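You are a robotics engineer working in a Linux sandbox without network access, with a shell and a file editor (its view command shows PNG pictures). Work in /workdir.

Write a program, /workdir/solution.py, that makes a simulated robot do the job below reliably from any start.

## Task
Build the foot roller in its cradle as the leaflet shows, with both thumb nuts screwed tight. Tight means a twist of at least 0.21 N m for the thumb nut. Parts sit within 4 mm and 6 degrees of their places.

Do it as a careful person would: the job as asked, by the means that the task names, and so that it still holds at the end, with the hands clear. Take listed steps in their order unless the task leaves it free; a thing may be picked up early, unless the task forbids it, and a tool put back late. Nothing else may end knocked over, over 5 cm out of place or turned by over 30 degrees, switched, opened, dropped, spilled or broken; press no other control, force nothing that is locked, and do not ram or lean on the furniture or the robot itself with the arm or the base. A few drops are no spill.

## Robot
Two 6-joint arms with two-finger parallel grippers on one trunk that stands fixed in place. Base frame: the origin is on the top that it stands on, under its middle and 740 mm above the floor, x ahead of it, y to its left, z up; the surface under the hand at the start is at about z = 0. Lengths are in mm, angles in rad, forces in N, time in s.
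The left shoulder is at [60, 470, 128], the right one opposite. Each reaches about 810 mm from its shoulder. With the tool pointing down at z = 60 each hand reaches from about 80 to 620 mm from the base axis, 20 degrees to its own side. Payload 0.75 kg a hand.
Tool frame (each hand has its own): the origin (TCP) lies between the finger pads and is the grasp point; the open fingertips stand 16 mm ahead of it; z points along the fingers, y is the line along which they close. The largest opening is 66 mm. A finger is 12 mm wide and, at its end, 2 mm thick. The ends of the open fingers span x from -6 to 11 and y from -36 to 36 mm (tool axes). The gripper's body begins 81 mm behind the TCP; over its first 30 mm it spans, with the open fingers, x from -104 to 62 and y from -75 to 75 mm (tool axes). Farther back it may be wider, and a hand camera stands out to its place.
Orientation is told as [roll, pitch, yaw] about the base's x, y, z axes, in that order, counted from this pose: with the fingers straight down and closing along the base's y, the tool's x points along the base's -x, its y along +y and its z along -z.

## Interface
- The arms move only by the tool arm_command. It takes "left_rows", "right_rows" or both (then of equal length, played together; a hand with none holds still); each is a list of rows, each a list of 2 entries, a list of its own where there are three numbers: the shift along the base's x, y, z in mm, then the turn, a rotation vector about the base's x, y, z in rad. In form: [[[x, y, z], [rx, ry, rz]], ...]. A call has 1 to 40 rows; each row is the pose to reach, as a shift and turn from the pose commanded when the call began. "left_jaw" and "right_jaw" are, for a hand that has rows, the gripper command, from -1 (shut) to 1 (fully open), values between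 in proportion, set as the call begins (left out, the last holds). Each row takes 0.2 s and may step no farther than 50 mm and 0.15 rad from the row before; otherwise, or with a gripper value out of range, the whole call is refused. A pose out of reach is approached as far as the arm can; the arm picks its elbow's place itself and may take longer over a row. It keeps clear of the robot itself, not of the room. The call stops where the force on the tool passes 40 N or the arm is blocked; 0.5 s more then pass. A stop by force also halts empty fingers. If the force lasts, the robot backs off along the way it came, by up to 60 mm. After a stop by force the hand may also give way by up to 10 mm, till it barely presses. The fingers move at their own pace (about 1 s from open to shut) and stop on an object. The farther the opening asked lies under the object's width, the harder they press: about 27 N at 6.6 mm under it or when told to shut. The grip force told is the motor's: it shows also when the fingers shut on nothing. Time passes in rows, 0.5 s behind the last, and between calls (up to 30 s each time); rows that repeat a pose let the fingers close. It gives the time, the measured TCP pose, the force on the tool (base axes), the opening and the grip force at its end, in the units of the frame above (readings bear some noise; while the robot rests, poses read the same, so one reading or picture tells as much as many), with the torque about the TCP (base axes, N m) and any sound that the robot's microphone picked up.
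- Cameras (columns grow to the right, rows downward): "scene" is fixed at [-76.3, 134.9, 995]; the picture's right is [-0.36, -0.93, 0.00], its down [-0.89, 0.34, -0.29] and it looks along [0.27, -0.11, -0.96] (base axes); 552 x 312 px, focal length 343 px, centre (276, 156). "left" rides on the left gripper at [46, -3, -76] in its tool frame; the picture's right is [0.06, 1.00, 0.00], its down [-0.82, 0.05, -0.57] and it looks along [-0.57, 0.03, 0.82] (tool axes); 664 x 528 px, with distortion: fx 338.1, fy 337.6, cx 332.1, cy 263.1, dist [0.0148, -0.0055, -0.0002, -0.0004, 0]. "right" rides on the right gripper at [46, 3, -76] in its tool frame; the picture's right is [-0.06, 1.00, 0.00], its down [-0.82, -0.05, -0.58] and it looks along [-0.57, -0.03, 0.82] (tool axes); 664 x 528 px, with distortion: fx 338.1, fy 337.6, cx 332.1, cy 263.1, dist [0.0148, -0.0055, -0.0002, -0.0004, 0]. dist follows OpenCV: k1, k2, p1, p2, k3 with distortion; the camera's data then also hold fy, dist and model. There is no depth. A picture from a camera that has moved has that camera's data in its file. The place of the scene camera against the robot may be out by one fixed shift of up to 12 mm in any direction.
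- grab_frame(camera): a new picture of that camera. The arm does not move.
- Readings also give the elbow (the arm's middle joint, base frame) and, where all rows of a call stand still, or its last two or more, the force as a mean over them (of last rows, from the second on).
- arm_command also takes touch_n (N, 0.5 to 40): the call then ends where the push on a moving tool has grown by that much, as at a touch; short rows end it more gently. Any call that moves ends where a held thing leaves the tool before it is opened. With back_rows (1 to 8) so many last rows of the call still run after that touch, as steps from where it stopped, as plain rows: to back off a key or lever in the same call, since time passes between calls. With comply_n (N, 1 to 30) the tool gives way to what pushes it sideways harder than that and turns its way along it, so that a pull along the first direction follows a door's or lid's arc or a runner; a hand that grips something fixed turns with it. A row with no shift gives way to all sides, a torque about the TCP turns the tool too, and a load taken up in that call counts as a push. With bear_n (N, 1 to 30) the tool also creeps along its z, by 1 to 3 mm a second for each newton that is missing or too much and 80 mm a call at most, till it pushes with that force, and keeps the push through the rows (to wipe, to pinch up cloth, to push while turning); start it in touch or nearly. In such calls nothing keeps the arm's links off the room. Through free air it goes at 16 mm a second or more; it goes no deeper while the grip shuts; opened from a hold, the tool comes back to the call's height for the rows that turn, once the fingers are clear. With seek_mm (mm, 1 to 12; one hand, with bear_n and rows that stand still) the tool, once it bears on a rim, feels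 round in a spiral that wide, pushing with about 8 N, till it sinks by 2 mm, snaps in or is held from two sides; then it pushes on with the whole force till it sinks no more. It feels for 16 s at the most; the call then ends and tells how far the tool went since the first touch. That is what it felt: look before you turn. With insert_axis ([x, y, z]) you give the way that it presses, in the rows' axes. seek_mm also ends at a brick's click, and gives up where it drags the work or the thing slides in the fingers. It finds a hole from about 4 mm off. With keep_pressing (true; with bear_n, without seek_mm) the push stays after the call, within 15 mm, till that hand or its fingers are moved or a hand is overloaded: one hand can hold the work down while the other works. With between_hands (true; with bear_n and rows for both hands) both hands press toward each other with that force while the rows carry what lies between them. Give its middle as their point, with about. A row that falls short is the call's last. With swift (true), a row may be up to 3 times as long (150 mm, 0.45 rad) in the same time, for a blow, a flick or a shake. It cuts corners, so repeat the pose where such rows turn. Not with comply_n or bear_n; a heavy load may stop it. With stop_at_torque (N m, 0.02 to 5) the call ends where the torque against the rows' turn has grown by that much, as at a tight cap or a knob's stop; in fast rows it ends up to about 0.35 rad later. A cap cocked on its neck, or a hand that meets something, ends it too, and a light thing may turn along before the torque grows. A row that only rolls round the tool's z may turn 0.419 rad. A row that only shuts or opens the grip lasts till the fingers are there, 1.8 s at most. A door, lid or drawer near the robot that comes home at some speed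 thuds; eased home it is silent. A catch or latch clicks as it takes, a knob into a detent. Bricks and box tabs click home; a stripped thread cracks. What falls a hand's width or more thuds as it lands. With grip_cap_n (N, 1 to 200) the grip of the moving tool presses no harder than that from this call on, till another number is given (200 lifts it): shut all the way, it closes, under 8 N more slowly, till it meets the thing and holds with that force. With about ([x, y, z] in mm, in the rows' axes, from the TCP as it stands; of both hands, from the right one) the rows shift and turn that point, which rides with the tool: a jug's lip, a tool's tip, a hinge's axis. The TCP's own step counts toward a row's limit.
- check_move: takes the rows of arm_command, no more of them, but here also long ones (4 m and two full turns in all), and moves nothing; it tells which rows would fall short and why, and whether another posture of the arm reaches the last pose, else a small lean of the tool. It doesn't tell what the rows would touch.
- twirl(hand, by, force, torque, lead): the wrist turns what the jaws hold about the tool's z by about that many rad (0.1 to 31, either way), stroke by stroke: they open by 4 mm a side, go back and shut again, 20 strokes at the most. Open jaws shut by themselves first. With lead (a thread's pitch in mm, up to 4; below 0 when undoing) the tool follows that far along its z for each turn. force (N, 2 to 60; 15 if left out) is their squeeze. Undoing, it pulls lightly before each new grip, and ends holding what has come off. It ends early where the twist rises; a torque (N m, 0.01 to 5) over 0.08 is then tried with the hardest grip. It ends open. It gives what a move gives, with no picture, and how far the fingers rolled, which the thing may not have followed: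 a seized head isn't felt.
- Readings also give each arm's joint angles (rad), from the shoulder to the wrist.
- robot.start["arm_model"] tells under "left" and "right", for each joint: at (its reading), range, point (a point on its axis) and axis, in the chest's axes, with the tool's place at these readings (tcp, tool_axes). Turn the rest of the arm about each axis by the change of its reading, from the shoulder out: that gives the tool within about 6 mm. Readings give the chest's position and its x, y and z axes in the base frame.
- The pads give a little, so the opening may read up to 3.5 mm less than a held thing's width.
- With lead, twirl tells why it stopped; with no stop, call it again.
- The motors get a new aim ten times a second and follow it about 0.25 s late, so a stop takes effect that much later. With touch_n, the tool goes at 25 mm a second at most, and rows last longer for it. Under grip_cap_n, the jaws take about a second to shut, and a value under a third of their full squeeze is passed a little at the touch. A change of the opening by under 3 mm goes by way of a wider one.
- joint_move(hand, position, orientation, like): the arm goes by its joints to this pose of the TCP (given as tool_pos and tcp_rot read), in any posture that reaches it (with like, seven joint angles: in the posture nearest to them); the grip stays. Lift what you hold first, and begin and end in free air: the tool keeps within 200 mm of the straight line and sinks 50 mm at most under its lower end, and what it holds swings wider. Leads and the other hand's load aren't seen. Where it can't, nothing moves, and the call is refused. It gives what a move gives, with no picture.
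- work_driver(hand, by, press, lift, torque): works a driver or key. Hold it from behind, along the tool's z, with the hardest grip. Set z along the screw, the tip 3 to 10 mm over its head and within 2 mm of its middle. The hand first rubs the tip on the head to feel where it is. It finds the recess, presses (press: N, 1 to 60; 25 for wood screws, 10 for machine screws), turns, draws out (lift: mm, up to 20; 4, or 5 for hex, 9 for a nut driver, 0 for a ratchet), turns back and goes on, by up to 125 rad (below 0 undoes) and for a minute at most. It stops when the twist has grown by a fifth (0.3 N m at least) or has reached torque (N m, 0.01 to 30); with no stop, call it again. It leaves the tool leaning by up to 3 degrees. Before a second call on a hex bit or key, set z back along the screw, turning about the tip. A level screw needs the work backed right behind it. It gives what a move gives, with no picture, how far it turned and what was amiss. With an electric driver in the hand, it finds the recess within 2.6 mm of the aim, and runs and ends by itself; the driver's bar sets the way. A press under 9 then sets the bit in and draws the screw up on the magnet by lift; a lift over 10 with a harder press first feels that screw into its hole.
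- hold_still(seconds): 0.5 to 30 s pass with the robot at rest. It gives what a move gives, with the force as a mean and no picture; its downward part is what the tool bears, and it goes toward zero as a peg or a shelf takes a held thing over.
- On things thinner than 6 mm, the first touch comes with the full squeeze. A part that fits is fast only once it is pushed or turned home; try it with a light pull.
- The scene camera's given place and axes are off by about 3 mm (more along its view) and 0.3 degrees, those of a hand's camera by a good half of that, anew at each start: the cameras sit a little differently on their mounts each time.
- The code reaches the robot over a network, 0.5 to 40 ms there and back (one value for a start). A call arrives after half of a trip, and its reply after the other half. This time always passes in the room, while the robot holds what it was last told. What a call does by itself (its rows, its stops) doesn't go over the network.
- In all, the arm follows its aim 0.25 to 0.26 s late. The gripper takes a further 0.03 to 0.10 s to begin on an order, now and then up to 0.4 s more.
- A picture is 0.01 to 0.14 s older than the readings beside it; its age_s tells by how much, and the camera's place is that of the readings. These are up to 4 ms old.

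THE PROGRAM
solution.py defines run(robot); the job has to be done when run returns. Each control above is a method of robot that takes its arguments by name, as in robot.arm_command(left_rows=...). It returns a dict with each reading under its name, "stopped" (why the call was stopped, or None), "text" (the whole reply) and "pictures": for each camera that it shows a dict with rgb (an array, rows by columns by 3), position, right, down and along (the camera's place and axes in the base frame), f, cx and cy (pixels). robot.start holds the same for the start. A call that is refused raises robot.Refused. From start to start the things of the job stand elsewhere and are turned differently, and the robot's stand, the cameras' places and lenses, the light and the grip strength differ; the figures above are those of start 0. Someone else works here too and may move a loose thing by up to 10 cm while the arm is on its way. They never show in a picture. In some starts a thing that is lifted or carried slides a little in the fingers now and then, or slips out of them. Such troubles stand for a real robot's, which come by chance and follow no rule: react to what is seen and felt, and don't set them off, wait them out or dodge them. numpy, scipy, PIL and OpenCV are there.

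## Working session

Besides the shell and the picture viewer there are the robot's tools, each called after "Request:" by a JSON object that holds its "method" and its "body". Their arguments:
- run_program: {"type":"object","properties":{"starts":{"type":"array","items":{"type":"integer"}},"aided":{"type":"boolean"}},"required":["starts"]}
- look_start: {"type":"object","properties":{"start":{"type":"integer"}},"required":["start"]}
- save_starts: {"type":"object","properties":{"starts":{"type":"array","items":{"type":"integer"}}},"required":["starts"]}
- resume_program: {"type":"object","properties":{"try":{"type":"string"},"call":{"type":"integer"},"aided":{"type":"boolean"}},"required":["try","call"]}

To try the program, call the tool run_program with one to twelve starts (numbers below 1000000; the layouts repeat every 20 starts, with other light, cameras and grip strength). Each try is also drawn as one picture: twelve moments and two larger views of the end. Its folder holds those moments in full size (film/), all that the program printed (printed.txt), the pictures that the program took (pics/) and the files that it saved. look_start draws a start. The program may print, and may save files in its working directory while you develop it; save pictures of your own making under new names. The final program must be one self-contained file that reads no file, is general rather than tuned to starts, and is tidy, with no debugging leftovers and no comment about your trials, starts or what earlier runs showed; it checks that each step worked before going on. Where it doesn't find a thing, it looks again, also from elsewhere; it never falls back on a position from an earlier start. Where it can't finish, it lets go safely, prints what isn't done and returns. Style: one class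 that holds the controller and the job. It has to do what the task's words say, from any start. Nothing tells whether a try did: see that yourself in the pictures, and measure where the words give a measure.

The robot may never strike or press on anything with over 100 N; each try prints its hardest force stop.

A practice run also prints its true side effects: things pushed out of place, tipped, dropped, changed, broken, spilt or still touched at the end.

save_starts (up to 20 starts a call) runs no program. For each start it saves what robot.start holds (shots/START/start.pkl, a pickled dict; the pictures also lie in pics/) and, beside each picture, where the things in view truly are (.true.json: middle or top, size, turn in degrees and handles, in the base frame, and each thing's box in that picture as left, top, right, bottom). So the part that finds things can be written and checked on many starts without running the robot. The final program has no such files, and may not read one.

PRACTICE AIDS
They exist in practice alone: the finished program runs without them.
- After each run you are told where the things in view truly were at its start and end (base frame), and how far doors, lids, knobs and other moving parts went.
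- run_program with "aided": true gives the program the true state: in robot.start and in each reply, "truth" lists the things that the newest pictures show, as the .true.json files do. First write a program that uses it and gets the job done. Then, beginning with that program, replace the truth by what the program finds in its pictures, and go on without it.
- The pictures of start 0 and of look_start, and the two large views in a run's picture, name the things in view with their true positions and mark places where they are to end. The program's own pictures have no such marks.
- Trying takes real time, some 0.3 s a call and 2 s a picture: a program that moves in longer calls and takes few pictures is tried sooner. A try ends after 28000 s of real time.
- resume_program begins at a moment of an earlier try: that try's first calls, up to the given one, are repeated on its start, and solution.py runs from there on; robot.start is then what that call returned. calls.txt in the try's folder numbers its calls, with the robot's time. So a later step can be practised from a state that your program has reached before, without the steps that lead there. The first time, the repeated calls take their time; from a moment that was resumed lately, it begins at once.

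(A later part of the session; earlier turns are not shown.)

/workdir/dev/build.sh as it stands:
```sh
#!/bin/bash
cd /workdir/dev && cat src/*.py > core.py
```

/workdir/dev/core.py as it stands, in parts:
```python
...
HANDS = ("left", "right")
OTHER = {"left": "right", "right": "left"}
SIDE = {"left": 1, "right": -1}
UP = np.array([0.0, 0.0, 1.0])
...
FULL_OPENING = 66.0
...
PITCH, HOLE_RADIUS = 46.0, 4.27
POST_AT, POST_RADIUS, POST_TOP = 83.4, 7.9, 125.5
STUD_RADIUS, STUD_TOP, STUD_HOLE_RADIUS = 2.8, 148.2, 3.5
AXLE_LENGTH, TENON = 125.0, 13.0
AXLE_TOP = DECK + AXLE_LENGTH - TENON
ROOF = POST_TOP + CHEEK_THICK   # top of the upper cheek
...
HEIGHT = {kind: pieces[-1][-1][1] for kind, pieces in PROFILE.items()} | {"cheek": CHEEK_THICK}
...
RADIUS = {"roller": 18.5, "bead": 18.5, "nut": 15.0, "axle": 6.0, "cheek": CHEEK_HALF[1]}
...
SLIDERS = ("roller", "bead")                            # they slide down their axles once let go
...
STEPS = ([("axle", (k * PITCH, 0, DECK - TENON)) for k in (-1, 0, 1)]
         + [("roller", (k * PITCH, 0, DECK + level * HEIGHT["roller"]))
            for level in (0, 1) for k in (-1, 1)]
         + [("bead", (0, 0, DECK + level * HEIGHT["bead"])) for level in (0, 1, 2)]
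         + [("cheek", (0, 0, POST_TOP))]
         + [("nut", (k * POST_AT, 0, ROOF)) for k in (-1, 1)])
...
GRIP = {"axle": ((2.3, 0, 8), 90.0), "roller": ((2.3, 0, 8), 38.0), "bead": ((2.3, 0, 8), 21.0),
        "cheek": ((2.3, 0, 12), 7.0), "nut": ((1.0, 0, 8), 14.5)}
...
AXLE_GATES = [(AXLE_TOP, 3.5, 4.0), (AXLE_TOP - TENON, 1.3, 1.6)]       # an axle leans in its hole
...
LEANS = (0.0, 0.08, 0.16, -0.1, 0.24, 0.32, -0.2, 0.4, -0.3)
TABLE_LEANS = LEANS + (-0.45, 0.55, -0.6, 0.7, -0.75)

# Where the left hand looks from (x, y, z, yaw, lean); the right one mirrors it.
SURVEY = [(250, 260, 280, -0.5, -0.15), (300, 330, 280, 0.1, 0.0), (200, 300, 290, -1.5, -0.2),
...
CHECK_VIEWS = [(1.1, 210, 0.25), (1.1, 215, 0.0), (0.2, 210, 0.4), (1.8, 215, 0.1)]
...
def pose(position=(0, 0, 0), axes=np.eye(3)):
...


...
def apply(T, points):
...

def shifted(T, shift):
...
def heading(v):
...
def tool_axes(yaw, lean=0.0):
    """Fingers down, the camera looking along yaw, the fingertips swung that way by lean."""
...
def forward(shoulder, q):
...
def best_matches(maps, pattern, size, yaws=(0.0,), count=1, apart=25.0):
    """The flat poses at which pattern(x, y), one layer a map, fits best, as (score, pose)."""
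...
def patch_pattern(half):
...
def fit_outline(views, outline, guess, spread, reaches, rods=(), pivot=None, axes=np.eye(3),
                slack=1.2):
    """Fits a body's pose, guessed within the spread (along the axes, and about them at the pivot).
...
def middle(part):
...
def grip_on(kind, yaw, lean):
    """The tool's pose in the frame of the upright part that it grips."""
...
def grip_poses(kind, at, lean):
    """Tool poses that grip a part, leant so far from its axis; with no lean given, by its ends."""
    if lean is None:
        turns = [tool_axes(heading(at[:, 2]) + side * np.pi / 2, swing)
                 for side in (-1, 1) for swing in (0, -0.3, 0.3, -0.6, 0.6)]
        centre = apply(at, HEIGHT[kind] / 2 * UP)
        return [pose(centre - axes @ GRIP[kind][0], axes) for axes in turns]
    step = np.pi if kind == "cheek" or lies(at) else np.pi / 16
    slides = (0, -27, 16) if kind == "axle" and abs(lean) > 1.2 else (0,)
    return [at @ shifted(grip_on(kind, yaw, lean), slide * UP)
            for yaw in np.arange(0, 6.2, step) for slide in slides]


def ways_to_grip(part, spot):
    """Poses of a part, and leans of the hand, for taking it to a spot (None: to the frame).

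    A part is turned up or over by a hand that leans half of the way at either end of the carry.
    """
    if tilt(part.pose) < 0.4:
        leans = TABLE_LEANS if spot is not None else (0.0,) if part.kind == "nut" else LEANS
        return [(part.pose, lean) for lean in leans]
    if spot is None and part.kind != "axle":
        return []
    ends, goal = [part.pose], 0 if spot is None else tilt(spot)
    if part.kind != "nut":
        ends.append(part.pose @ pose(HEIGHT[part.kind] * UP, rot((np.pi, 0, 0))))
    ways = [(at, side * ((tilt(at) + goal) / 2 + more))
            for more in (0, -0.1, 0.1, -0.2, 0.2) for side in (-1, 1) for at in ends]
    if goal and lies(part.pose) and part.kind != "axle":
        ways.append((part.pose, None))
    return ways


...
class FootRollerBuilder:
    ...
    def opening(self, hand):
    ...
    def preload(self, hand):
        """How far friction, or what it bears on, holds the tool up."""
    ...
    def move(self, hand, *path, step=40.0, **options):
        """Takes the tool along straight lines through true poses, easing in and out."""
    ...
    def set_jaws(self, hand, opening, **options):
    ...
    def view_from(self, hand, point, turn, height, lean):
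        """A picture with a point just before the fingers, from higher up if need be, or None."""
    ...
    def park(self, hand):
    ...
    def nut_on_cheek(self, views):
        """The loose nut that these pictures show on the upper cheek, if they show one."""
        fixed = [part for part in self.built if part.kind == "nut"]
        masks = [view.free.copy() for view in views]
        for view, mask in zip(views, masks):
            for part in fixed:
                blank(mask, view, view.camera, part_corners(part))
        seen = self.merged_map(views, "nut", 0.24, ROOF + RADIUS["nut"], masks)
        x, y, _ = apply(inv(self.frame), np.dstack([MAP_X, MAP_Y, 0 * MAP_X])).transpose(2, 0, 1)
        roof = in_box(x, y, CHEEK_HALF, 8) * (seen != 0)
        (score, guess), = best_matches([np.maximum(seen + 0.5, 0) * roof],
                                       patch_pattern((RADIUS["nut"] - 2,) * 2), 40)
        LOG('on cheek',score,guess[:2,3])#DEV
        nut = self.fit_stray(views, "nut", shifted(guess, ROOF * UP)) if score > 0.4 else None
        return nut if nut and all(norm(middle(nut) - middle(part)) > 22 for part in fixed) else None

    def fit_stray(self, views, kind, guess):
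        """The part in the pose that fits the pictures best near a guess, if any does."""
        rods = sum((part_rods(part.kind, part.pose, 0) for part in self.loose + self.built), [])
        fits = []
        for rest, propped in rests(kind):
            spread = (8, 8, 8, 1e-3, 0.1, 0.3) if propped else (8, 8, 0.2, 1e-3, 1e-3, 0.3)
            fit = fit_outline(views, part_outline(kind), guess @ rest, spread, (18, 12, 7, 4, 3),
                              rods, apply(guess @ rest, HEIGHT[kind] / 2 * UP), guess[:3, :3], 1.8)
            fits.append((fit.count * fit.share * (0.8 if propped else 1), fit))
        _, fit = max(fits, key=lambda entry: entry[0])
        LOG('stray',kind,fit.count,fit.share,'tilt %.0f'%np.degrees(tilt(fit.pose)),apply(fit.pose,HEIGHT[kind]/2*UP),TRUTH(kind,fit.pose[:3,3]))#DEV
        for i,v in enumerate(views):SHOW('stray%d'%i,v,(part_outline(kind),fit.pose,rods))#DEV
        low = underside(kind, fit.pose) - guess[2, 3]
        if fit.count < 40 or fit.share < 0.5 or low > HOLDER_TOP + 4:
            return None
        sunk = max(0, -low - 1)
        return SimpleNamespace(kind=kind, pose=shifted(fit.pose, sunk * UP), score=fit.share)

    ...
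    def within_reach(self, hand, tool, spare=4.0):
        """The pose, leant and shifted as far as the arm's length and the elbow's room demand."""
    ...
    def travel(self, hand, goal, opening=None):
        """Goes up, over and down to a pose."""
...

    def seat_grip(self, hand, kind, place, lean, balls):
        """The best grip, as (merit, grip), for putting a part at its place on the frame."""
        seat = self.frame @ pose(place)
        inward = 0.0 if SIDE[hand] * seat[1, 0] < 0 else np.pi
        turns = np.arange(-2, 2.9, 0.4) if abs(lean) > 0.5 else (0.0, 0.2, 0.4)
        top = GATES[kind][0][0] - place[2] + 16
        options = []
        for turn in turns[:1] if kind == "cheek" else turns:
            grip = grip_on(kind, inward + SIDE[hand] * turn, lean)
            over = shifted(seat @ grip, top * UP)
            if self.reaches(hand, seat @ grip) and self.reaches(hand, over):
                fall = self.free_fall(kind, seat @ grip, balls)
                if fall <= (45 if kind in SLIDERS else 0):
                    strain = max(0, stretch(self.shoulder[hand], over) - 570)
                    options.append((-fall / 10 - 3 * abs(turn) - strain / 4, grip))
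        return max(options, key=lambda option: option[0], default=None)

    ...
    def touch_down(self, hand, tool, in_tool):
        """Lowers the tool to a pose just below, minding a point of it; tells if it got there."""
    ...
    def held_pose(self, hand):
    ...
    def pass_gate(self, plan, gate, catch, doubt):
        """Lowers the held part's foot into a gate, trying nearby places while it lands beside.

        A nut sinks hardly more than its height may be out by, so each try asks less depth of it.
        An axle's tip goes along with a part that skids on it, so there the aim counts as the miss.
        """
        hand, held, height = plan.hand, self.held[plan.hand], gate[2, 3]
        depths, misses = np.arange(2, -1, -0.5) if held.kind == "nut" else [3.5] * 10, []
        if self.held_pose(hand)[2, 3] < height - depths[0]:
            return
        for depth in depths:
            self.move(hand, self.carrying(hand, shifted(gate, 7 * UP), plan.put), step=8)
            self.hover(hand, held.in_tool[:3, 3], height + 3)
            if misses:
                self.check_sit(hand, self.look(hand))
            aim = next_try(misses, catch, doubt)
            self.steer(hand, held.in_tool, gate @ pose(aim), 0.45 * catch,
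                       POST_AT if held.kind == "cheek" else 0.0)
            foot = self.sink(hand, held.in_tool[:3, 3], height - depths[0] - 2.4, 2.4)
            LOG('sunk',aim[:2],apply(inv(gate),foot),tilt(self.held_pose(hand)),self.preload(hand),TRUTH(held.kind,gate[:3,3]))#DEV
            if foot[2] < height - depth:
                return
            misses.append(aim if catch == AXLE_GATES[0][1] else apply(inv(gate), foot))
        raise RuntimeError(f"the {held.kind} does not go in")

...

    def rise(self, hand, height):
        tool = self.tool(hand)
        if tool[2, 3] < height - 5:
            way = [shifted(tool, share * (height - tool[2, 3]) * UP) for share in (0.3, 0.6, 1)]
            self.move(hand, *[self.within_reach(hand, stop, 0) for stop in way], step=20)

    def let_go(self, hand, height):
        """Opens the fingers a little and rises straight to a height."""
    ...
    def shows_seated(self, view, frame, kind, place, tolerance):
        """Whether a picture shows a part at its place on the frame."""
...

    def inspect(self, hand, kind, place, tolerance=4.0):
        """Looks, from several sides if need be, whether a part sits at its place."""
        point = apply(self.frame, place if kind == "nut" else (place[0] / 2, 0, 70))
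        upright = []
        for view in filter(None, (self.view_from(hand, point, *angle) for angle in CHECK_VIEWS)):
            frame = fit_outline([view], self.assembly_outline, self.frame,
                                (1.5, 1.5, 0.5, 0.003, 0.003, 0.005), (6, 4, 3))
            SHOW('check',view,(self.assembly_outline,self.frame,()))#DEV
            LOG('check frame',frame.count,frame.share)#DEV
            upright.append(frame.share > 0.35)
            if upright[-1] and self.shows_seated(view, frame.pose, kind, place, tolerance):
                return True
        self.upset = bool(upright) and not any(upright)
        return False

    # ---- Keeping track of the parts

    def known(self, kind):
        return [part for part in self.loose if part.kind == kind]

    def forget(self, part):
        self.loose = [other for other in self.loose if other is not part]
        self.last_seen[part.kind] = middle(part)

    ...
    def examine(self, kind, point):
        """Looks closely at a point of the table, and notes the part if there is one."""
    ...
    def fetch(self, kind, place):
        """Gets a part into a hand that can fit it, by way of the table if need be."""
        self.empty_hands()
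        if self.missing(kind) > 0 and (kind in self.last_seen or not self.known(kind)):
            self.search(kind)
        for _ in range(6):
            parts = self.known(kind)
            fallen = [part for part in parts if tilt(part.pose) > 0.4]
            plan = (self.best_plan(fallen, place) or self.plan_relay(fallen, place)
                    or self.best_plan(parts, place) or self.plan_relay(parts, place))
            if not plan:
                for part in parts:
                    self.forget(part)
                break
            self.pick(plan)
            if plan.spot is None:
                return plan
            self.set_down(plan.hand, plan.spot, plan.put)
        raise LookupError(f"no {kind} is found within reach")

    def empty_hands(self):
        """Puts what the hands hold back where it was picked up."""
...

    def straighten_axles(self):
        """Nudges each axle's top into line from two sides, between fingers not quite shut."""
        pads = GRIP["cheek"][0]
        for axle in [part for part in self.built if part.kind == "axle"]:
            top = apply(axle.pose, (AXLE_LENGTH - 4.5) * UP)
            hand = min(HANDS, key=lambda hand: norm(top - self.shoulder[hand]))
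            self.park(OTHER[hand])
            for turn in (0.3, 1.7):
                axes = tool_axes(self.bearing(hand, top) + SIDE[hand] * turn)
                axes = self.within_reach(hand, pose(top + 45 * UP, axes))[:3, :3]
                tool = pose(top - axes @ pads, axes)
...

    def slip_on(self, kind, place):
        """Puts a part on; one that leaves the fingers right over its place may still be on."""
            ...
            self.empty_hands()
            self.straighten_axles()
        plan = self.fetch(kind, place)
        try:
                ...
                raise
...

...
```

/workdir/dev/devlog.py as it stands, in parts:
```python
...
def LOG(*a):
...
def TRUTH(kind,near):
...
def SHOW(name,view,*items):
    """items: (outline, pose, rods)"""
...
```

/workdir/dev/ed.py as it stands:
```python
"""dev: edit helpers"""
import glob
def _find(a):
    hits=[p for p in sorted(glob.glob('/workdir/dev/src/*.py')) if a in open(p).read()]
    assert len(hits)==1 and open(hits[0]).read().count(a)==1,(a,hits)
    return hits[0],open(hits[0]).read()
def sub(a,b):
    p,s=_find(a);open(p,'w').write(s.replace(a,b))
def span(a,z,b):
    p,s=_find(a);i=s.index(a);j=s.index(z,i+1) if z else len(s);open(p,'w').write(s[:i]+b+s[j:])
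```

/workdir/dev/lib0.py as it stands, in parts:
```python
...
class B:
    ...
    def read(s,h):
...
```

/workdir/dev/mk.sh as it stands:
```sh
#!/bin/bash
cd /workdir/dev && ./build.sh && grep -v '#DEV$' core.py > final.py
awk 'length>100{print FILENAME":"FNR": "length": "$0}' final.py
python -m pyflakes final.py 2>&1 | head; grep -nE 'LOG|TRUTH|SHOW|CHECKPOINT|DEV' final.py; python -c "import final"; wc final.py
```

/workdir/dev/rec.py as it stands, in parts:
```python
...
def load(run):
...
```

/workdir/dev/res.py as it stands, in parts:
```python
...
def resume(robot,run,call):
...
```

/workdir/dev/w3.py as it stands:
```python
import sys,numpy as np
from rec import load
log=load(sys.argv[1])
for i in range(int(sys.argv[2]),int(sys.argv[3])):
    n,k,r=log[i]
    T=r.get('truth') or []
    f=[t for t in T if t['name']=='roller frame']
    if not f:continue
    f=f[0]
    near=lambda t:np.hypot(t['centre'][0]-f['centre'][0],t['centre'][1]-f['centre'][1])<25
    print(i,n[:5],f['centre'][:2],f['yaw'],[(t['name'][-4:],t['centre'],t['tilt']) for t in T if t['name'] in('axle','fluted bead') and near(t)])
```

```bash
cd /workdir/dev && cp -r src src_023 && cat > x2.py <<'E'
from ed import *
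sub('''TABLE_LEANS = LEANS + (-0.45, 0.55, -0.6, 0.7, -0.75)
''','''TABLE_LEANS = LEANS + (-0.45, 0.55, -0.6, 0.7, -0.75)
BY_ENDS = np.inf                # in place of a lean, with either sign: the pads on the part's ends
''')
span('    """Tool poses that grip a part, leant','        centre = apply(at, HEIGHT[kind] / 2 * UP)','''    """Tool poses that grip a part, leant so far from its axis."""
    if abs(lean) == BY_ENDS:
        turns = [tool_axes(heading(at[:, 2]) + np.sign(lean) * np.pi / 2, swing)
                 for swing in (0, -0.3, 0.3, -0.6, 0.6)]
''')
sub('        ways.append((part.pose, None))','        ways += [(part.pose, side * BY_ENDS) for side in (-1, 1)]')
span('        (score, guess), = best_matches([np.maximum(seen + 0.5, 0) * roof],','    def fit_stray','''        for score, guess in best_matches([np.maximum(seen + 0.5, 0) * roof],
                                         patch_pattern((RADIUS["nut"] - 2,) * 2), 40, count=3):
            LOG('on cheek',score,guess[:2,3])#DEV
            nut = score > 0.35 and self.fit_stray(views, "nut", shifted(guess, ROOF * UP))
            if nut and all(norm(middle(nut) - middle(part)) > 22 for part in fixed):
                return nut
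        return None

''')
sub('''        seat = self.frame @ pose(place)
        inward = 0.0 if SIDE[hand] * seat[1, 0] < 0 else np.pi
''','''        seat = self.frame @ pose(place)
''')
sub('grip = grip_on(kind, inward + SIDE[hand] * turn, lean)','grip = grip_on(kind, self.inward(hand, turn), lean)')
sub('''    def seat_grip(self''','''    def inward(self, hand, turn):
        """A hand's yaw on the frame: facing along it from its own side, then turned forward."""
        return (0.0 if SIDE[hand] * self.frame[1, 0] < 0 else np.pi) + SIDE[hand] * turn

    def seat_grip(self''')
span('    def straighten_axles(','    def slip_on','''    def straighten_axles(self):
        for x in (-PITCH, 0, PITCH):
            for turn in (0.0, 1.5):
                self.nudge_upright((x, 0, AXLE_TOP - 4.5), turn, 26, 9)

''')
sub('''    def rise(self, hand, height):''','''    def nudge_upright(self, place, turn, wide, narrow):
        """Brings the top of a peg that leans to its place on the frame, between closing fingers."""
        top, pads = apply(self.frame, place), GRIP["cheek"][0]
        hand = min(HANDS, key=lambda hand: norm(top - self.shoulder[hand]))
        axes = self.frame[:3, :3] @ tool_axes(self.inward(hand, turn))
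        axes = self.within_reach(hand, pose(top + 45 * UP, axes))[:3, :3]
        tool = pose(top - axes @ pads, axes)
        self.park(OTHER[hand])
        self.travel(hand, shifted(tool, 35 * UP), wide)
        self.move(hand, shifted(tool, 7 * UP), step=8)
        if self.touch_down(hand, tool, pads):
            self.set_jaws(hand, narrow)
        LOG('nudge',apply(self.tool(hand),pads)-top,self.opening(hand),self.preload(hand),TRUTH('axle',top*(1,1,0)),TRUTH('frame',top))#DEV
        self.let_go(hand, tool[2, 3] + 35)
        LOG('   after',TRUTH('axle',top*(1,1,0)),TRUTH('frame',top))#DEV

    def rise(self, hand, height):''')
span('    def inspect(self','    # ---- Keeping track','''    def look_over(self, hand, kind, place, tolerance):
        """Looks, from several sides if need be, whether a part sits at its place."""
        point = apply(self.frame, place if kind == "nut" else (place[0] / 2, 0, 70))
        upright = []
        for view in filter(None, (self.view_from(hand, point, *angle) for angle in CHECK_VIEWS)):
            frame = fit_outline([view], self.assembly_outline, self.frame,
                                (1.5, 1.5, 0.5, 0.003, 0.003, 0.005), (6, 4, 3))
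            SHOW('check',view,(self.assembly_outline,self.frame,()))#DEV
            LOG('check frame',frame.count,frame.share)#DEV
            upright.append(frame.share > 0.35)
            self.upset = not any(upright)
            if upright[-1] and self.shows_seated(view, frame.pose, kind, place, tolerance):
                return True
        return False

    def inspect(self, hand, kind, place, tolerance=4.0):
        """Whether a part sits at its place; a frame wedged aslant in its cradle is set up first."""
        seated = self.look_over(hand, kind, place, tolerance)
        if self.upset:
            self.nudge_upright((POST_AT, 0, STUD_TOP - 1), 0.0, FULL_OPENING, 7)
            self.park(OTHER[hand])
            seated = self.look_over(hand, kind, place, tolerance)
        return seated

''')
E
python x2.py && ./mk.sh && grep -A1 straighten ../runs/023_start11[14]/log.txt | cut -c22-170; python w3.py 023_start105 312 330 | cut -c1-120; python tc.py 023_start105 313-328 | cut -c1-140
```

```text
python3.13: No module named pyflakes
 2010 11871 96409 final.py
log.txt:[411 533] straighten [ 0.32 -1.13 -2.85] 9.10 5.87 ([281.0, -17.0, 76.0], -101.0, 0, [13.0, 138.0])
log.txt-[413 536]    after ([281.0, -17.0, 76.0], -101.0, 0, [13.0, 138.0])

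log.txt:[419 544] straighten [-0.65 -1.89 -3.47] 8.90 4.56 ([281.0, -17.0, 76.0], -101.0, 1, [13.0, 139.0])
log.txt-[421 546]    after ([281.0, -17.0, 76.0], -101.0, 1, [13.0, 139.0])

log.txt:[427 558] straighten [ 0.22  0.9  -2.5 ] 7.70 6.29 ([280.0, 31.0, 76.0], -102.0, 1, [13.0, 139.0])
log.txt-[429 560]    after ([281.0, 30.0, 76.0], -102.0, 0, [13.0, 139.0])

log.txt:[434 568] straighten [ 1.13  0.28 -2.67] 7.90 6.52 ([281.0, 30.0, 76.0], -102.0, 0, [13.0, 139.0])
log.txt-[436 570]    after ([281.0, 30.0, 76.0], -102.0, 0, [13.0, 139.0])

log.txt:[441 578] straighten [-0.34  0.18 -0.39] 8.40 6.05 ([280.0, 75.0, 76.0], -161.0, 0, [13.0, 138.0])
log.txt-[443 580]    after ([280.0, 75.0, 76.0], -161.0, 0, [13.0, 138.0])

log.txt:[448 588] straighten [ 1.13  1.74 -2.99] 8.50 4.26 ([280.0, 76.0, 76.0], -161.0, 1, [13.0, 139.0])
log.txt-[450 590]    after ([280.0, 75.0, 76.0], -161.0, 0, [13.0, 138.0])

log.txt:[444 539] straighten [ 0.68 -1.82 -3.09] 9.20 4.93 ([280.0, -17.0, 76.0], -102.0, 1, [13.0, 139.0])
log.txt-[446 541]    after ([280.0, -16.0, 76.0], -102.0, 0, [13.0, 138.0])

log.txt:[451 549] straighten [-1.47 -0.39 -5.03] 8.50 3.19 ([280.0, -16.0, 76.0], -102.0, 0, [13.0, 138.0])
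log.txt-[453 552]    after ([280.0, -16.0, 76.0], -102.0, 0, [13.0, 138.0])

log.txt:[461 564] straighten [-1.56  2.03 -3.59] 9.50 3.86 ([281.0, 29.0, 76.0], -104.0, 1, [13.0, 139.0])
log.txt-[463 567]    after ([281.0, 29.0, 76.0], -104.0, 1, [13.0, 139.0])

log.txt:[468 574] straighten [-0.46 -0.32 -0.99] 8.40 6.69 ([281.0, 30.0, 76.0], -103.0, 1, [13.0, 139.0])
log.txt-[470 577]    after ([281.0, 30.0, 76.0], -103.0, 1, [13.0, 139.0])

log.txt:[474 583] straighten [0.19 0.72 0.48] 8.90 5.55 ([279.0, 76.0, 76.0], -125.0, 0, [13.0, 138.0])
log.txt-[476 586]    after ([279.0, 76.0, 76.0], -125.0, 0, [13.0, 138.0])

log.txt:[481 593] straighten [-0.74 -0.28 -1.04] 9.50 5.36 ([279.0, 76.0, 76.0], -125.0, 0, [13.0, 138.0])
log.txt-[483 596]    after ([279.0, 76.0, 76.0], -125.0, 0, [13.0, 138.0])
312 arm_c [280.0, 30.0] -90.0 [('axle', [280.0, 29.0, 76.0], 0), ('bead', [280.0, 30.0, 42.0], 0), ('bead', [280.0, 29.0
313 arm_c [280.0, 30.0] -90.0 [('axle', [279.0, 30.0, 76.0], 0), ('bead', [280.0, 30.0, 42.0], 0), ('bead', [280.0, 29.0
314 arm_c [280.0, 30.0] -90.0 [('axle', [279.0, 29.0, 76.0], 0), ('bead', [280.0, 30.0, 42.0], 0), ('bead', [280.0, 29.0
315 arm_c [280.0, 30.0] -90.0 [('axle', [279.0, 29.0, 76.0], 1), ('bead', [280.0, 29.0, 42.0], 0), ('bead', [279.0, 29.0
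316 arm_c [280.0, 30.0] -90.0 [('axle', [279.0, 29.0, 76.0], 1), ('bead', [280.0, 29.0, 42.0], 0), ('bead', [279.0, 28.0
317 arm_c [280.0, 30.0] -90.0 [('axle', [279.0, 28.0, 76.0], 1), ('bead', [280.0, 29.0, 42.0], 0), ('bead', [279.0, 28.0
318 arm_c [280.0, 30.0] -90.0 [('axle', [280.0, 28.0, 76.0], 2), ('bead', [280.0, 29.0, 42.0], 0), ('bead', [280.0, 28.0
319 arm_c [280.0, 30.0] -90.0 [('axle', [280.0, 27.0, 76.0], 3), ('bead', [280.0, 29.0, 42.0], 0), ('bead', [280.0, 27.0
320 arm_c [280.0, 30.0] -90.0 [('axle', [281.0, 27.0, 77.0], 3), ('bead', [280.0, 29.0, 42.0], 0), ('bead', [281.0, 27.0
321 arm_c [280.0, 30.0] -90.0 [('axle', [281.0, 27.0, 77.0], 4), ('bead', [280.0, 29.0, 43.0], 1), ('bead', [281.0, 27.0
322 arm_c [280.0, 30.0] -90.0 [('axle', [282.0, 27.0, 77.0], 4), ('bead', [280.0, 29.0, 43.0], 1), ('bead', [282.0, 27.0
323 arm_c [280.0, 30.0] -90.0 [('axle', [282.0, 27.0, 78.0], 4), ('bead', [280.0, 29.0, 43.0], 1), ('bead', [282.0, 27.0
324 arm_c [280.0, 30.0] -90.0 [('axle', [282.0, 27.0, 78.0], 4), ('bead', [280.0, 29.0, 43.0], 1), ('bead', [282.0, 27.0
325 arm_c [280.0, 30.0] -90.0 [('axle', [281.0, 28.0, 78.0], 3), ('bead', [280.0, 29.0, 42.0], 0), ('bead', [281.0, 28.0
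326 arm_c [270.0, 30.0] -90.0 [('axle', [259.0, 34.0, 78.0], 21), ('bead', [271.0, 32.0, 48.0], 18), ('bead', [259.0, 34
327 arm_c [269.0, 30.0] -90.0 [('axle', [268.0, 30.0, 79.0], 12), ('bead', [275.0, 30.0, 46.0], 10), ('bead', [268.0, 30
328 arm_c [269.0, 30.0] -90.0 [('axle', [268.0, 30.0, 79.0], 12), ('bead', [275.0, 30.0, 46.0], 10), ('bead', [268.0, 30
329 grab_ [269.0, 30.0] -90.0 [('axle', [268.0, 30.0, 79.0], 12), ('bead', [275.0, 30.0, 46.0], 10), ('bead', [268.0, 30
313 arm_c right 1 [ -0.24  -0.51 -10.3   -0.02   0.01  -0.  ] [280.5, 31.9, 83.7] [ 1.14  0.67  1.05  0.05  1.33 -0.47]  []
314 arm_c right 1 [-2.54  0.34  0.05  0.    0.01 -0.  ] [280.5, 31.6, 83.7] [ 1.14  0.67  1.05  0.06  1.33 -0.47]  []
315 arm_c right 1 [-2.51  0.5   0.1   0.    0.01 -0.  ] [280.5, 31.1, 83.9] [ 1.13  0.67  1.05  0.07  1.33 -0.47]  []
316 arm_c right 1 [-2.46  0.83  0.18  0.    0.01 -0.  ] [280.2, 30.9, 83.9] [ 1.13  0.67  1.05  0.07  1.33 -0.47]  []
317 arm_c right 1 [-2.24  0.96  0.22  0.    0.01 -0.  ] [280.6, 30.7, 83.9] [ 1.13  0.67  1.05  0.08  1.33 -0.47]  []
318 arm_c right 1 [-2.47  1.04  0.27  0.01  0.01 -0.  ] [281.4, 30.4, 84.1] [ 1.12  0.67  1.05  0.1   1.33 -0.47]  []
319 arm_c right 1 [-2.96  1.16  0.36  0.01  0.02 -0.  ] [281.6, 29.4, 84.2] [ 1.12  0.67  1.05  0.1   1.34 -0.47]  []
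320 arm_c right 1 [-3.06  1.83  0.52  0.01  0.02 -0.  ] [282.2, 29.9, 84.5] [ 1.11  0.67  1.05  0.12  1.34 -0.47]  []
321 arm_c right 1 [-3.42  1.4   0.56  0.01  0.02 -0.  ] [283.2, 29.3, 84.7] [ 1.1   0.67  1.05  0.13  1.34 -0.47]  []
322 arm_c right 1 [-3.56  1.45  0.66  0.01  0.02 -0.  ] [283.7, 29.3, 85.0] [ 1.1   0.67  1.05  0.15  1.34 -0.47]  []
323 arm_c right 1 [-3.65  1.26  0.71  0.01  0.02 -0.  ] [283.9, 29.3, 85.1] [ 1.09  0.67  1.05  0.16  1.34 -0.47]  []
324 arm_c right 1 [-3.69  1.16  0.78  0.01  0.02 -0.  ] [283.8, 28.9, 85.5] [ 1.09  0.67  1.05  0.18  1.34 -0.47]  []
325 arm_c right 1 [-3.56  1.38  0.88  0.01  0.02 -0.  ] [283.2, 29.3, 86.2] [ 1.08  0.67  1.05  0.2   1.34 -0.47]  []
326 arm_c right 3 [0. 0. 0. 0. 0. 0.] [260.2, 38.8, 88.0] [ 1.11  0.67  1.05  0.24  1.35 -0.47]  []
327 arm_c right 7 [14.05 -4.76 96.14  0.   -0.01 -0.04] [259.4, 37.3, 182.4] [ 1.11  0.66  0.75  0.23  1.65 -0.39]  []
328 arm_c right 14 [-13.83 -14.85  26.86  -0.02  -0.19  -1.47] [249.6, 26.1, 203.7] [ 1.31  0.58  0.83 -0.27  1.64  1.2 ]  []
```

```bash
cd /workdir/dev && cat > w9.py <<'E'
import glob,re,numpy as np
from rec import load
out=[]
for d in sorted(glob.glob('/workdir/runs/02[23]*/rec.pkl')):
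    run=d.split('/')[3];log=load(run);L=open(d[:-7]+'log.txt').read().split('\n');kind=''
    for i,l in enumerate(L):
        if 'PLAN' in l:kind=l.split()[3]
        m=re.match(r'\[(\d+) \d+\] steer (\d+) (\[.*?\])',l)
        if not m or m[2]=='0':continue
        n,k=int(m[1]),int(m[2])
        h='left' if 'left_rows' in log[n][1] else 'right'
        tot=np.sum([log[j][1][h+'_rows'][-1][0] for j in range(n-k+1,n+1)],0)
        prev=[r for _,_,r in log[:n-k+1] if 'left_tool_pos' in r][-1]
        mv=np.subtract(log[n][2][h+'_tool_pos'],prev[h+'_tool_pos'])
        nxt=L[i+1].split()[2] if len(L[i+1].split())>2 else ''
        if nxt!='LEANT':out.append((round(float(np.hypot(*(tot-mv)[:2])),1),round(float(np.hypot(*mv[:2])),1),k,run,n,kind,nxt,m[3]))
out.sort(reverse=True)
print(len(out),np.percentile([o[0] for o in out],[50,90,97,99]))
for o in out[:25]:print(o)
E
python w9.py
```

```text
962 [0.8   1.8   2.517 3.2  ]
(26.5, 13.9, 11, '022_start91', 654, 'nut', 'PLAN', '[ 1.03 -1.29]')
(11.9, 22.5, 10, '022_start100', 516, 'nut', 'PLAN', '[0.25 0.78]')
(9.6, 1.0, 10, '023_start111', 398, 'cheek', 'sunk', '[ 0.84 -0.4 ]')
(5.6, 4.2, 7, '023_start114', 421, 'cheek', 'sunk', '[-0.43  0.38]')
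(5.2, 1.3, 6, '023_start111', 372, 'cheek', 'sunk', '[ 0.48 -0.2 ]')
(4.6, 3.5, 8, '022_start73', 100, 'axle', 'sunk', '[0.39 0.38]')
(3.6, 1.5, 6, '023_start111', 351, 'cheek', 'sunk', '[ 0.68 -0.19]')
(3.5, 1.9, 11, '022_start73', 69, 'axle', 'sunk', '[-0.24 -0.51]')
(3.5, 0.9, 6, '023_start111', 329, 'cheek', 'sunk', '[0.28 0.48]')
(3.2, 2.3, 5, '023_start106', 215, 'roller', 'grip', '[0.79 0.6 ]')
(3.2, 1.6, 5, '022_start73', 500, 'nut', 'PLAN', '[ 0.74 -0.05]')
(3.2, 1.4, 3, '023_start112', 327, 'cheek', 'grip', '[0.67 0.19]')
(3.0, 3.5, 4, '022_start92', 348, 'cheek', 'grip', '[-0.34 -0.57]')
(3.0, 2.9, 3, '023_start119', 342, 'cheek', 'grip', '[ 0.67 -0.55]')
(2.9, 2.5, 4, '023_start114', 392, 'cheek', 'sunk', '[-0.22  0.66]')
(2.9, 2.5, 3, '023_start105', 280, 'bead', 'grip', '[0.38 0.58]')
(2.9, 1.7, 3, '022_start89', 241, 'bead', 'grip', '[0.25 0.19]')
(2.8, 2.5, 9, '023_start119', 322, 'bead', 'sunk', '[ 0.07 -0.82]')
(2.8, 1.9, 7, '023_start105', 175, 'roller', 'sunk', '[0.62 0.03]')
(2.8, 1.0, 3, '022_start91', 523, 'nut', 'grip', '[ 0.64 -0.75]')
(2.8, 1.0, 3, '022_start90', 331, 'bead', 'PLAN', '[0.27 0.51]')
(2.8, 0.4, 6, '022_start94', 64, 'axle', 'sunk', '[ 0.2  -0.51]')
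(2.7, 2.3, 3, '023_start104', 360, 'cheek', 'grip', '[ 0.08 -0.24]')
(2.7, 2.0, 3, '023_start119', 492, 'nut', 'grip', '[ 0.01 -0.28]')
(2.7, 1.7, 3, '022_start88', 184, 'roller', 'grip', '[0.72 0.63]')
```

```bash
cd /workdir && cat > solution.py <<'E'
import sys,traceback; sys.path.insert(0,'/workdir/dev')
from res import *
from devlog import LOG,TRUTH
def run(robot):
    b=resume(robot,'023_start105',335)
    try:
        kind,place=STEPS[8];place=np.array(place,float)
        b.built.append(SimpleNamespace(kind=kind,place=place,pose=b.frame@pose(place)))
        print('seated',b.inspect('right',kind,place),b.upset)
        for dy in (-28,30,-36):
            b.nudge_upright((POST_AT,dy,STUD_TOP-6),0,66,7) if abs(dy)<30 else b.nudge_upright((POST_AT,np.sign(dy)*27,STUD_TOP-8),0,66,0)
            print(dy,TRUTH('frame',b.frame[:3,3]))
            print('seated',b.inspect('left',kind,place),b.upset,TRUTH('frame',b.frame[:3,3]))
    except Exception as e:print(traceback.format_exc())
E
```

```text
(no output)
```

Request:
{"method": "resume_program", "body": {"try": "023_start105", "call": 335, "aided": true}}

```text
start 105: the program ran to its end; ended at 574 s after 76 calls; force stops 0; side effects: none; picture: runs/024_start105/film.png
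truly, at the start (base frame, mm): upper cheek middle [416.0, -297.0, 7.0], turned -167.0 degrees; axle middle [410.0, 311.0, 69.0], turned -96.0 degrees; axle middle [405.0, 266.0, 69.0], turned -96.0 degrees; axle middle [401.0, 221.0, 69.0], turned -96.0 degrees; ribbed roller middle [370.0, 109.0, 25.0], turned -180.0 degrees; ribbed roller middle [157.0, 220.0, 25.0], turned 115.0 degrees; ribbed roller middle [328.0, 218.0, 25.0], turned -72.0 degrees; ribbed roller middle [290.0, 397.0, 25.0], turned -150.0 degrees; fluted bead middle [359.0, -137.0, 16.0], turned -62.0 degrees; fluted bead middle [407.0, 22.0, 16.0], turned -23.0 degrees; fluted bead middle [21.0, -179.0, 16.0], turned -34.0 degrees; roller frame middle [280.0, 30.0, 81.0], turned -90.0 degrees; roller leaflet middle [565.0, 59.0, 133.0], turned -87.0 degrees; axle holder middle [406.0, 266.0, 18.0], turned -96.0 degrees
truly, at the end (base frame, mm): upper cheek middle [416.0, -297.0, 7.0], turned -167.0 degrees; axle middle [280.0, 76.0, 76.0], turned -155.0 degrees; axle middle [277.0, 31.0, 76.0], turned -102.0 degrees; axle middle [280.0, -16.0, 76.0], turned -101.0 degrees; ribbed roller middle [280.0, 76.0, 100.0], turned 91.0 degrees; ribbed roller middle [280.0, -15.0, 51.0], turned 94.0 degrees; ribbed roller middle [281.0, -16.0, 100.0], turned -158.0 degrees; ribbed roller middle [280.0, 76.0, 51.0], turned 140.0 degrees; fluted bead middle [359.0, -137.0, 16.0], turned -62.0 degrees; fluted bead middle [278.0, 31.0, 42.0], turned -56.0 degrees; fluted bead middle [277.0, 31.0, 75.0], turned -47.0 degrees; thumb nut middle [172.0, -278.0, 11.0], turned -46.0 degrees; thumb nut middle [221.0, -216.0, 11.0], turned 0.0 degrees; roller frame middle [280.0, 30.0, 81.0], turned -90.0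 degrees; roller leaflet middle [565.0, 59.0, 133.0], turned -87.0 degrees; axle holder middle [398.0, 269.0, 18.0], turned -96.0 degrees
seated True False
-28 ([291.0, 30.0, 84.0], -90.0, 10, [12.0, 155.0])
seated True False ([280.0, 30.0, 81.0], -90.0, 0, [12.0, 149.0])
30 ([280.0, 30.0, 81.0], -90.0, 0, [12.0, 149.0])
seated True False ([280.0, 30.0, 81.0], -90.0, 0, [12.0, 149.0])
-36 ([291.0, 30.0, 84.0], -90.0, 10, [12.0, 155.0])
seated True False ([280.0, 30.0, 81.0], -90.0, 0, [12.0, 149.0])
```

```bash
cd /workdir && cat > solution.py <<'E'
import sys,traceback; sys.path.insert(0,'/workdir/dev')
from res import *
from devlog import LOG,TRUTH
def run(robot):
    b=resume(robot,'023_start106',505)
    try:
        b.loose=[];b.on_stud=None;b.held=dict.fromkeys(HANDS)
        b.examine('nut',np.array([694.,-506,0]))
        p=b.fetch('nut',np.array(STEPS[-1][1],float))
        print('fetched',p.hand,TRUTH('nut',b.tool(p.hand)[:3,3]))
    except Exception as e:print(traceback.format_exc())
E
```

```text
(no output)
```

Request:
{"method": "resume_program", "body": {"try": "023_start106", "call": 505, "aided": true}}

```text
start 106: the program ran to its end; ended at 814 s after 55 calls; force stops 0; side effects: fr nut0 is still touched; picture: runs/025_start106/film.png
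truly, at the start (base frame, mm): upper cheek middle [437.0, -430.0, 7.0], turned 31.0 degrees; axle middle [404.0, 297.0, 69.0], turned -80.0 degrees; axle middle [412.0, 253.0, 69.0], turned -80.0 degrees; axle middle [421.0, 208.0, 69.0], turned -80.0 degrees; ribbed roller middle [174.0, 101.0, 25.0], turned 146.0 degrees; ribbed roller middle [409.0, 128.0, 25.0], turned -162.0 degrees; ribbed roller middle [526.0, 343.0, 25.0], turned -106.0 degrees; ribbed roller middle [249.0, 281.0, 25.0], turned 26.0 degrees; fluted bead middle [443.0, -6.0, 16.0], turned -25.0 degrees; fluted bead middle [207.0, -401.0, 16.0], turned 133.0 degrees; fluted bead middle [433.0, -224.0, 16.0], turned 35.0 degrees; thumb nut middle [58.0, -110.0, 11.0], turned -136.0 degrees; thumb nut middle [314.0, -283.0, 11.0], turned -10.0 degrees; roller frame middle [330.0, -20.0, 81.0], turned -90.0 degrees; axle holder middle [412.0, 253.0, 18.0], turned -80.0 degrees; roller leaflet middle [603.0, -117.0, 133.0], turned -96.0 degrees
truly, at the end (base frame, mm): upper cheek middle [331.0, -19.0, 133.0], turned 90.0 degrees; ribbed roller middle [330.0, -66.0, 51.0], turned 162.0 degrees; ribbed roller middle [330.0, 27.0, 51.0], turned -14.0 degrees; thumb nut middle [139.0, -6.0, 56.0], turned 25.0 degrees; thumb nut middle [330.0, -102.0, 150.0], turned -127.0 degrees; roller frame middle [330.0, -19.0, 81.0], turned -90.0 degrees; axle holder middle [407.0, 255.0, 18.0], turned -79.0 degrees; roller leaflet middle [603.0, -117.0, 133.0], turned -96.0 degrees
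fetched left ([139.0, -6.0, 56.0], 25.0, 1, [45.0, 67.0])
```

```bash
cd /workdir && cp dev/final021.py solution.py; cut -c1-200 runs/025_start106/log.txt
```

```text
[4 739] strays nut [(0.7, array([ 694., -488.])), (0.02, array([ 613., -536.])), (0.01, array([ 637., -443.]))]
[4 739] stray nut 129 0.76 tilt 90 [ 694.45 -486.67   14.93] ([691.0, -488.0, 15.0], 180.0, 90, [-3.0, 33.0])
[4 739] PLAN nut right tilt 1.57 lean 0.60 -0.00 True [ 694.39 -476.17] (array([132.58,  -7.42]), 1.57)
[6 746] close nut 59 0.74 [ 0.15  0.62 -0.4 ] [ 694.54 -475.55   14.53] ([691.0, -488.0, 15.0], 180.0, 90, [-3.0, 33.0])
[8 748] close nut 49 0.65 [-0.48  0.28 -0.18] [ 694.06 -475.28   14.35] ([691.0, -488.0, 15.0], 180.0, 90, [-3.0, 33.0])
[13 752] steer 5 [-0.24  0.29] turn 0.0 z 5.50
[15 754] grip [ 0.4   0.46 -1.04] 19.90 24.90
[18 764] held [40, 41, 41, 38, 43, 21, 26] 0.41 [ 0.56  1.5  -0.7  -0.01 -0.01  0.61] [130.18  -6.47  61.06] ([135.0, 0.0, 61.0], 136.0, 89, [42.0, 80.0])
[22 768] steer 3 [-0.27  0.3 ] turn -0.0 z 4.50
[26 772] PLAN nut left tilt 1.57 lean 0.69 -0.77 False [132.58  -7.42] (array([140.,   0.]), 0.0)
[29 781] close nut 55 0.79 [-2.68  3.81 -0.26] [129.9   -3.61  14.74] ([137.0, 2.0, 15.0], 135.0, 90, [-5.0, 35.0])
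[31 783] close nut 54 0.75 [ 0.22 -0.13 -0.17] [130.12  -3.75  14.57] ([137.0, 2.0, 15.0], 135.0, 90, [-5.0, 35.0])
[33 784] steer 2 [ 0.26 -0.15] turn 0.0 z 4.50
[35 787] grip [ 0.05 -0.1  -3.33] 28.90 24.60
[38 795] held [66, 66, 29, 29, 5, 5, 7] 0.67 [-0.06 -0.03 -0.86  1.44  0.33 -1.81] [138.44  -0.99  44.8 ] ([137.0, -4.0, 56.0], 19.0, 1, [45.0, 67.0])
[40 798] steer 1 [ 0.67 -0.54] turn -0.0 z 5.10
[43 801] PLAN nut left tilt 0.00 lean 0.00 0.00 False [140.   0.] False
[45 804] close nut 52 1.00 [ 1.55 -1.47 -0.29] [141.55  -1.47  -0.29] ([139.0, -3.0, 11.0], 20.0, 0, [0.0, 21.0])
[47 806] close nut 52 1.00 [-0.59  0.18  0.02] [140.95  -1.29  -0.26] ([139.0, -3.0, 11.0], 20.0, 0, [0.0, 21.0])
[52 810] steer 5 [ 0.04 -0.28] turn -0.0 z 4.00
[54 812] grip [-0.65  2.13 -2.41] 28.20 25.00
```

```bash
cd /workdir/dev && cat > x3.py <<'E'
from ed import *
sub('misses.append(aim if catch == AXLE_GATES[0][1] else apply(inv(gate), foot))','misses.append(aim if on_tip else apply(inv(gate), foot))')
sub('''        if self.held_pose(hand)[2, 3] < height - depths[0]:
''','''        on_tip = held.kind in SLIDERS and height > AXLE_TOP - TENON / 2
        if self.held_pose(hand)[2, 3] < height - depths[0]:
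''')
sub('''    def straighten_axles(self):
        for x in''','''    def straighten_axles(self):
        """Puts back a cheek that would not go on, and nudges each axle upright from two sides."""
        self.empty_hands()
        for x in''')
sub('''            self.empty_hands()
            self.straighten_axles()''','''            self.straighten_axles()''')
E
python x3.py && ./mk.sh && cp final.py final026.py && cp core.py core026.py && cp -r src src_026 && cp final.py ../solution.py && python - <<'E'
import ast,builtins
src=open('/workdir/solution.py').read();t=ast.parse(src)
import re
names=[n.name for n in ast.walk(t) if isinstance(n,ast.FunctionDef)]+[x.id for n in t.body if isinstance(n,ast.Assign) for tt in n.targets for x in ast.walk(tt) if isinstance(x,ast.Name)]
print('unused:',[n for n in names if len(re.findall(r'\b'+n+r'\b',src))<2])
meth={n.name for n in ast.walk(t) if isinstance(n,ast.FunctionDef)}|{n.attr for n in ast.walk(t) if isinstance(n,ast.Attribute) and isinstance(n.ctx,ast.Store)}
print('unknown self.:',{n.attr for n in ast.walk(t) if isinstance(n,ast.Attribute) and isinstance(n.value,ast.Name) and n.value.id=='self'}-meth)
E
```

```text
python3.13: No module named pyflakes
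 2012 11899 96557 final.py
unused: ['run', '__init__']
unknown self.: set()
```

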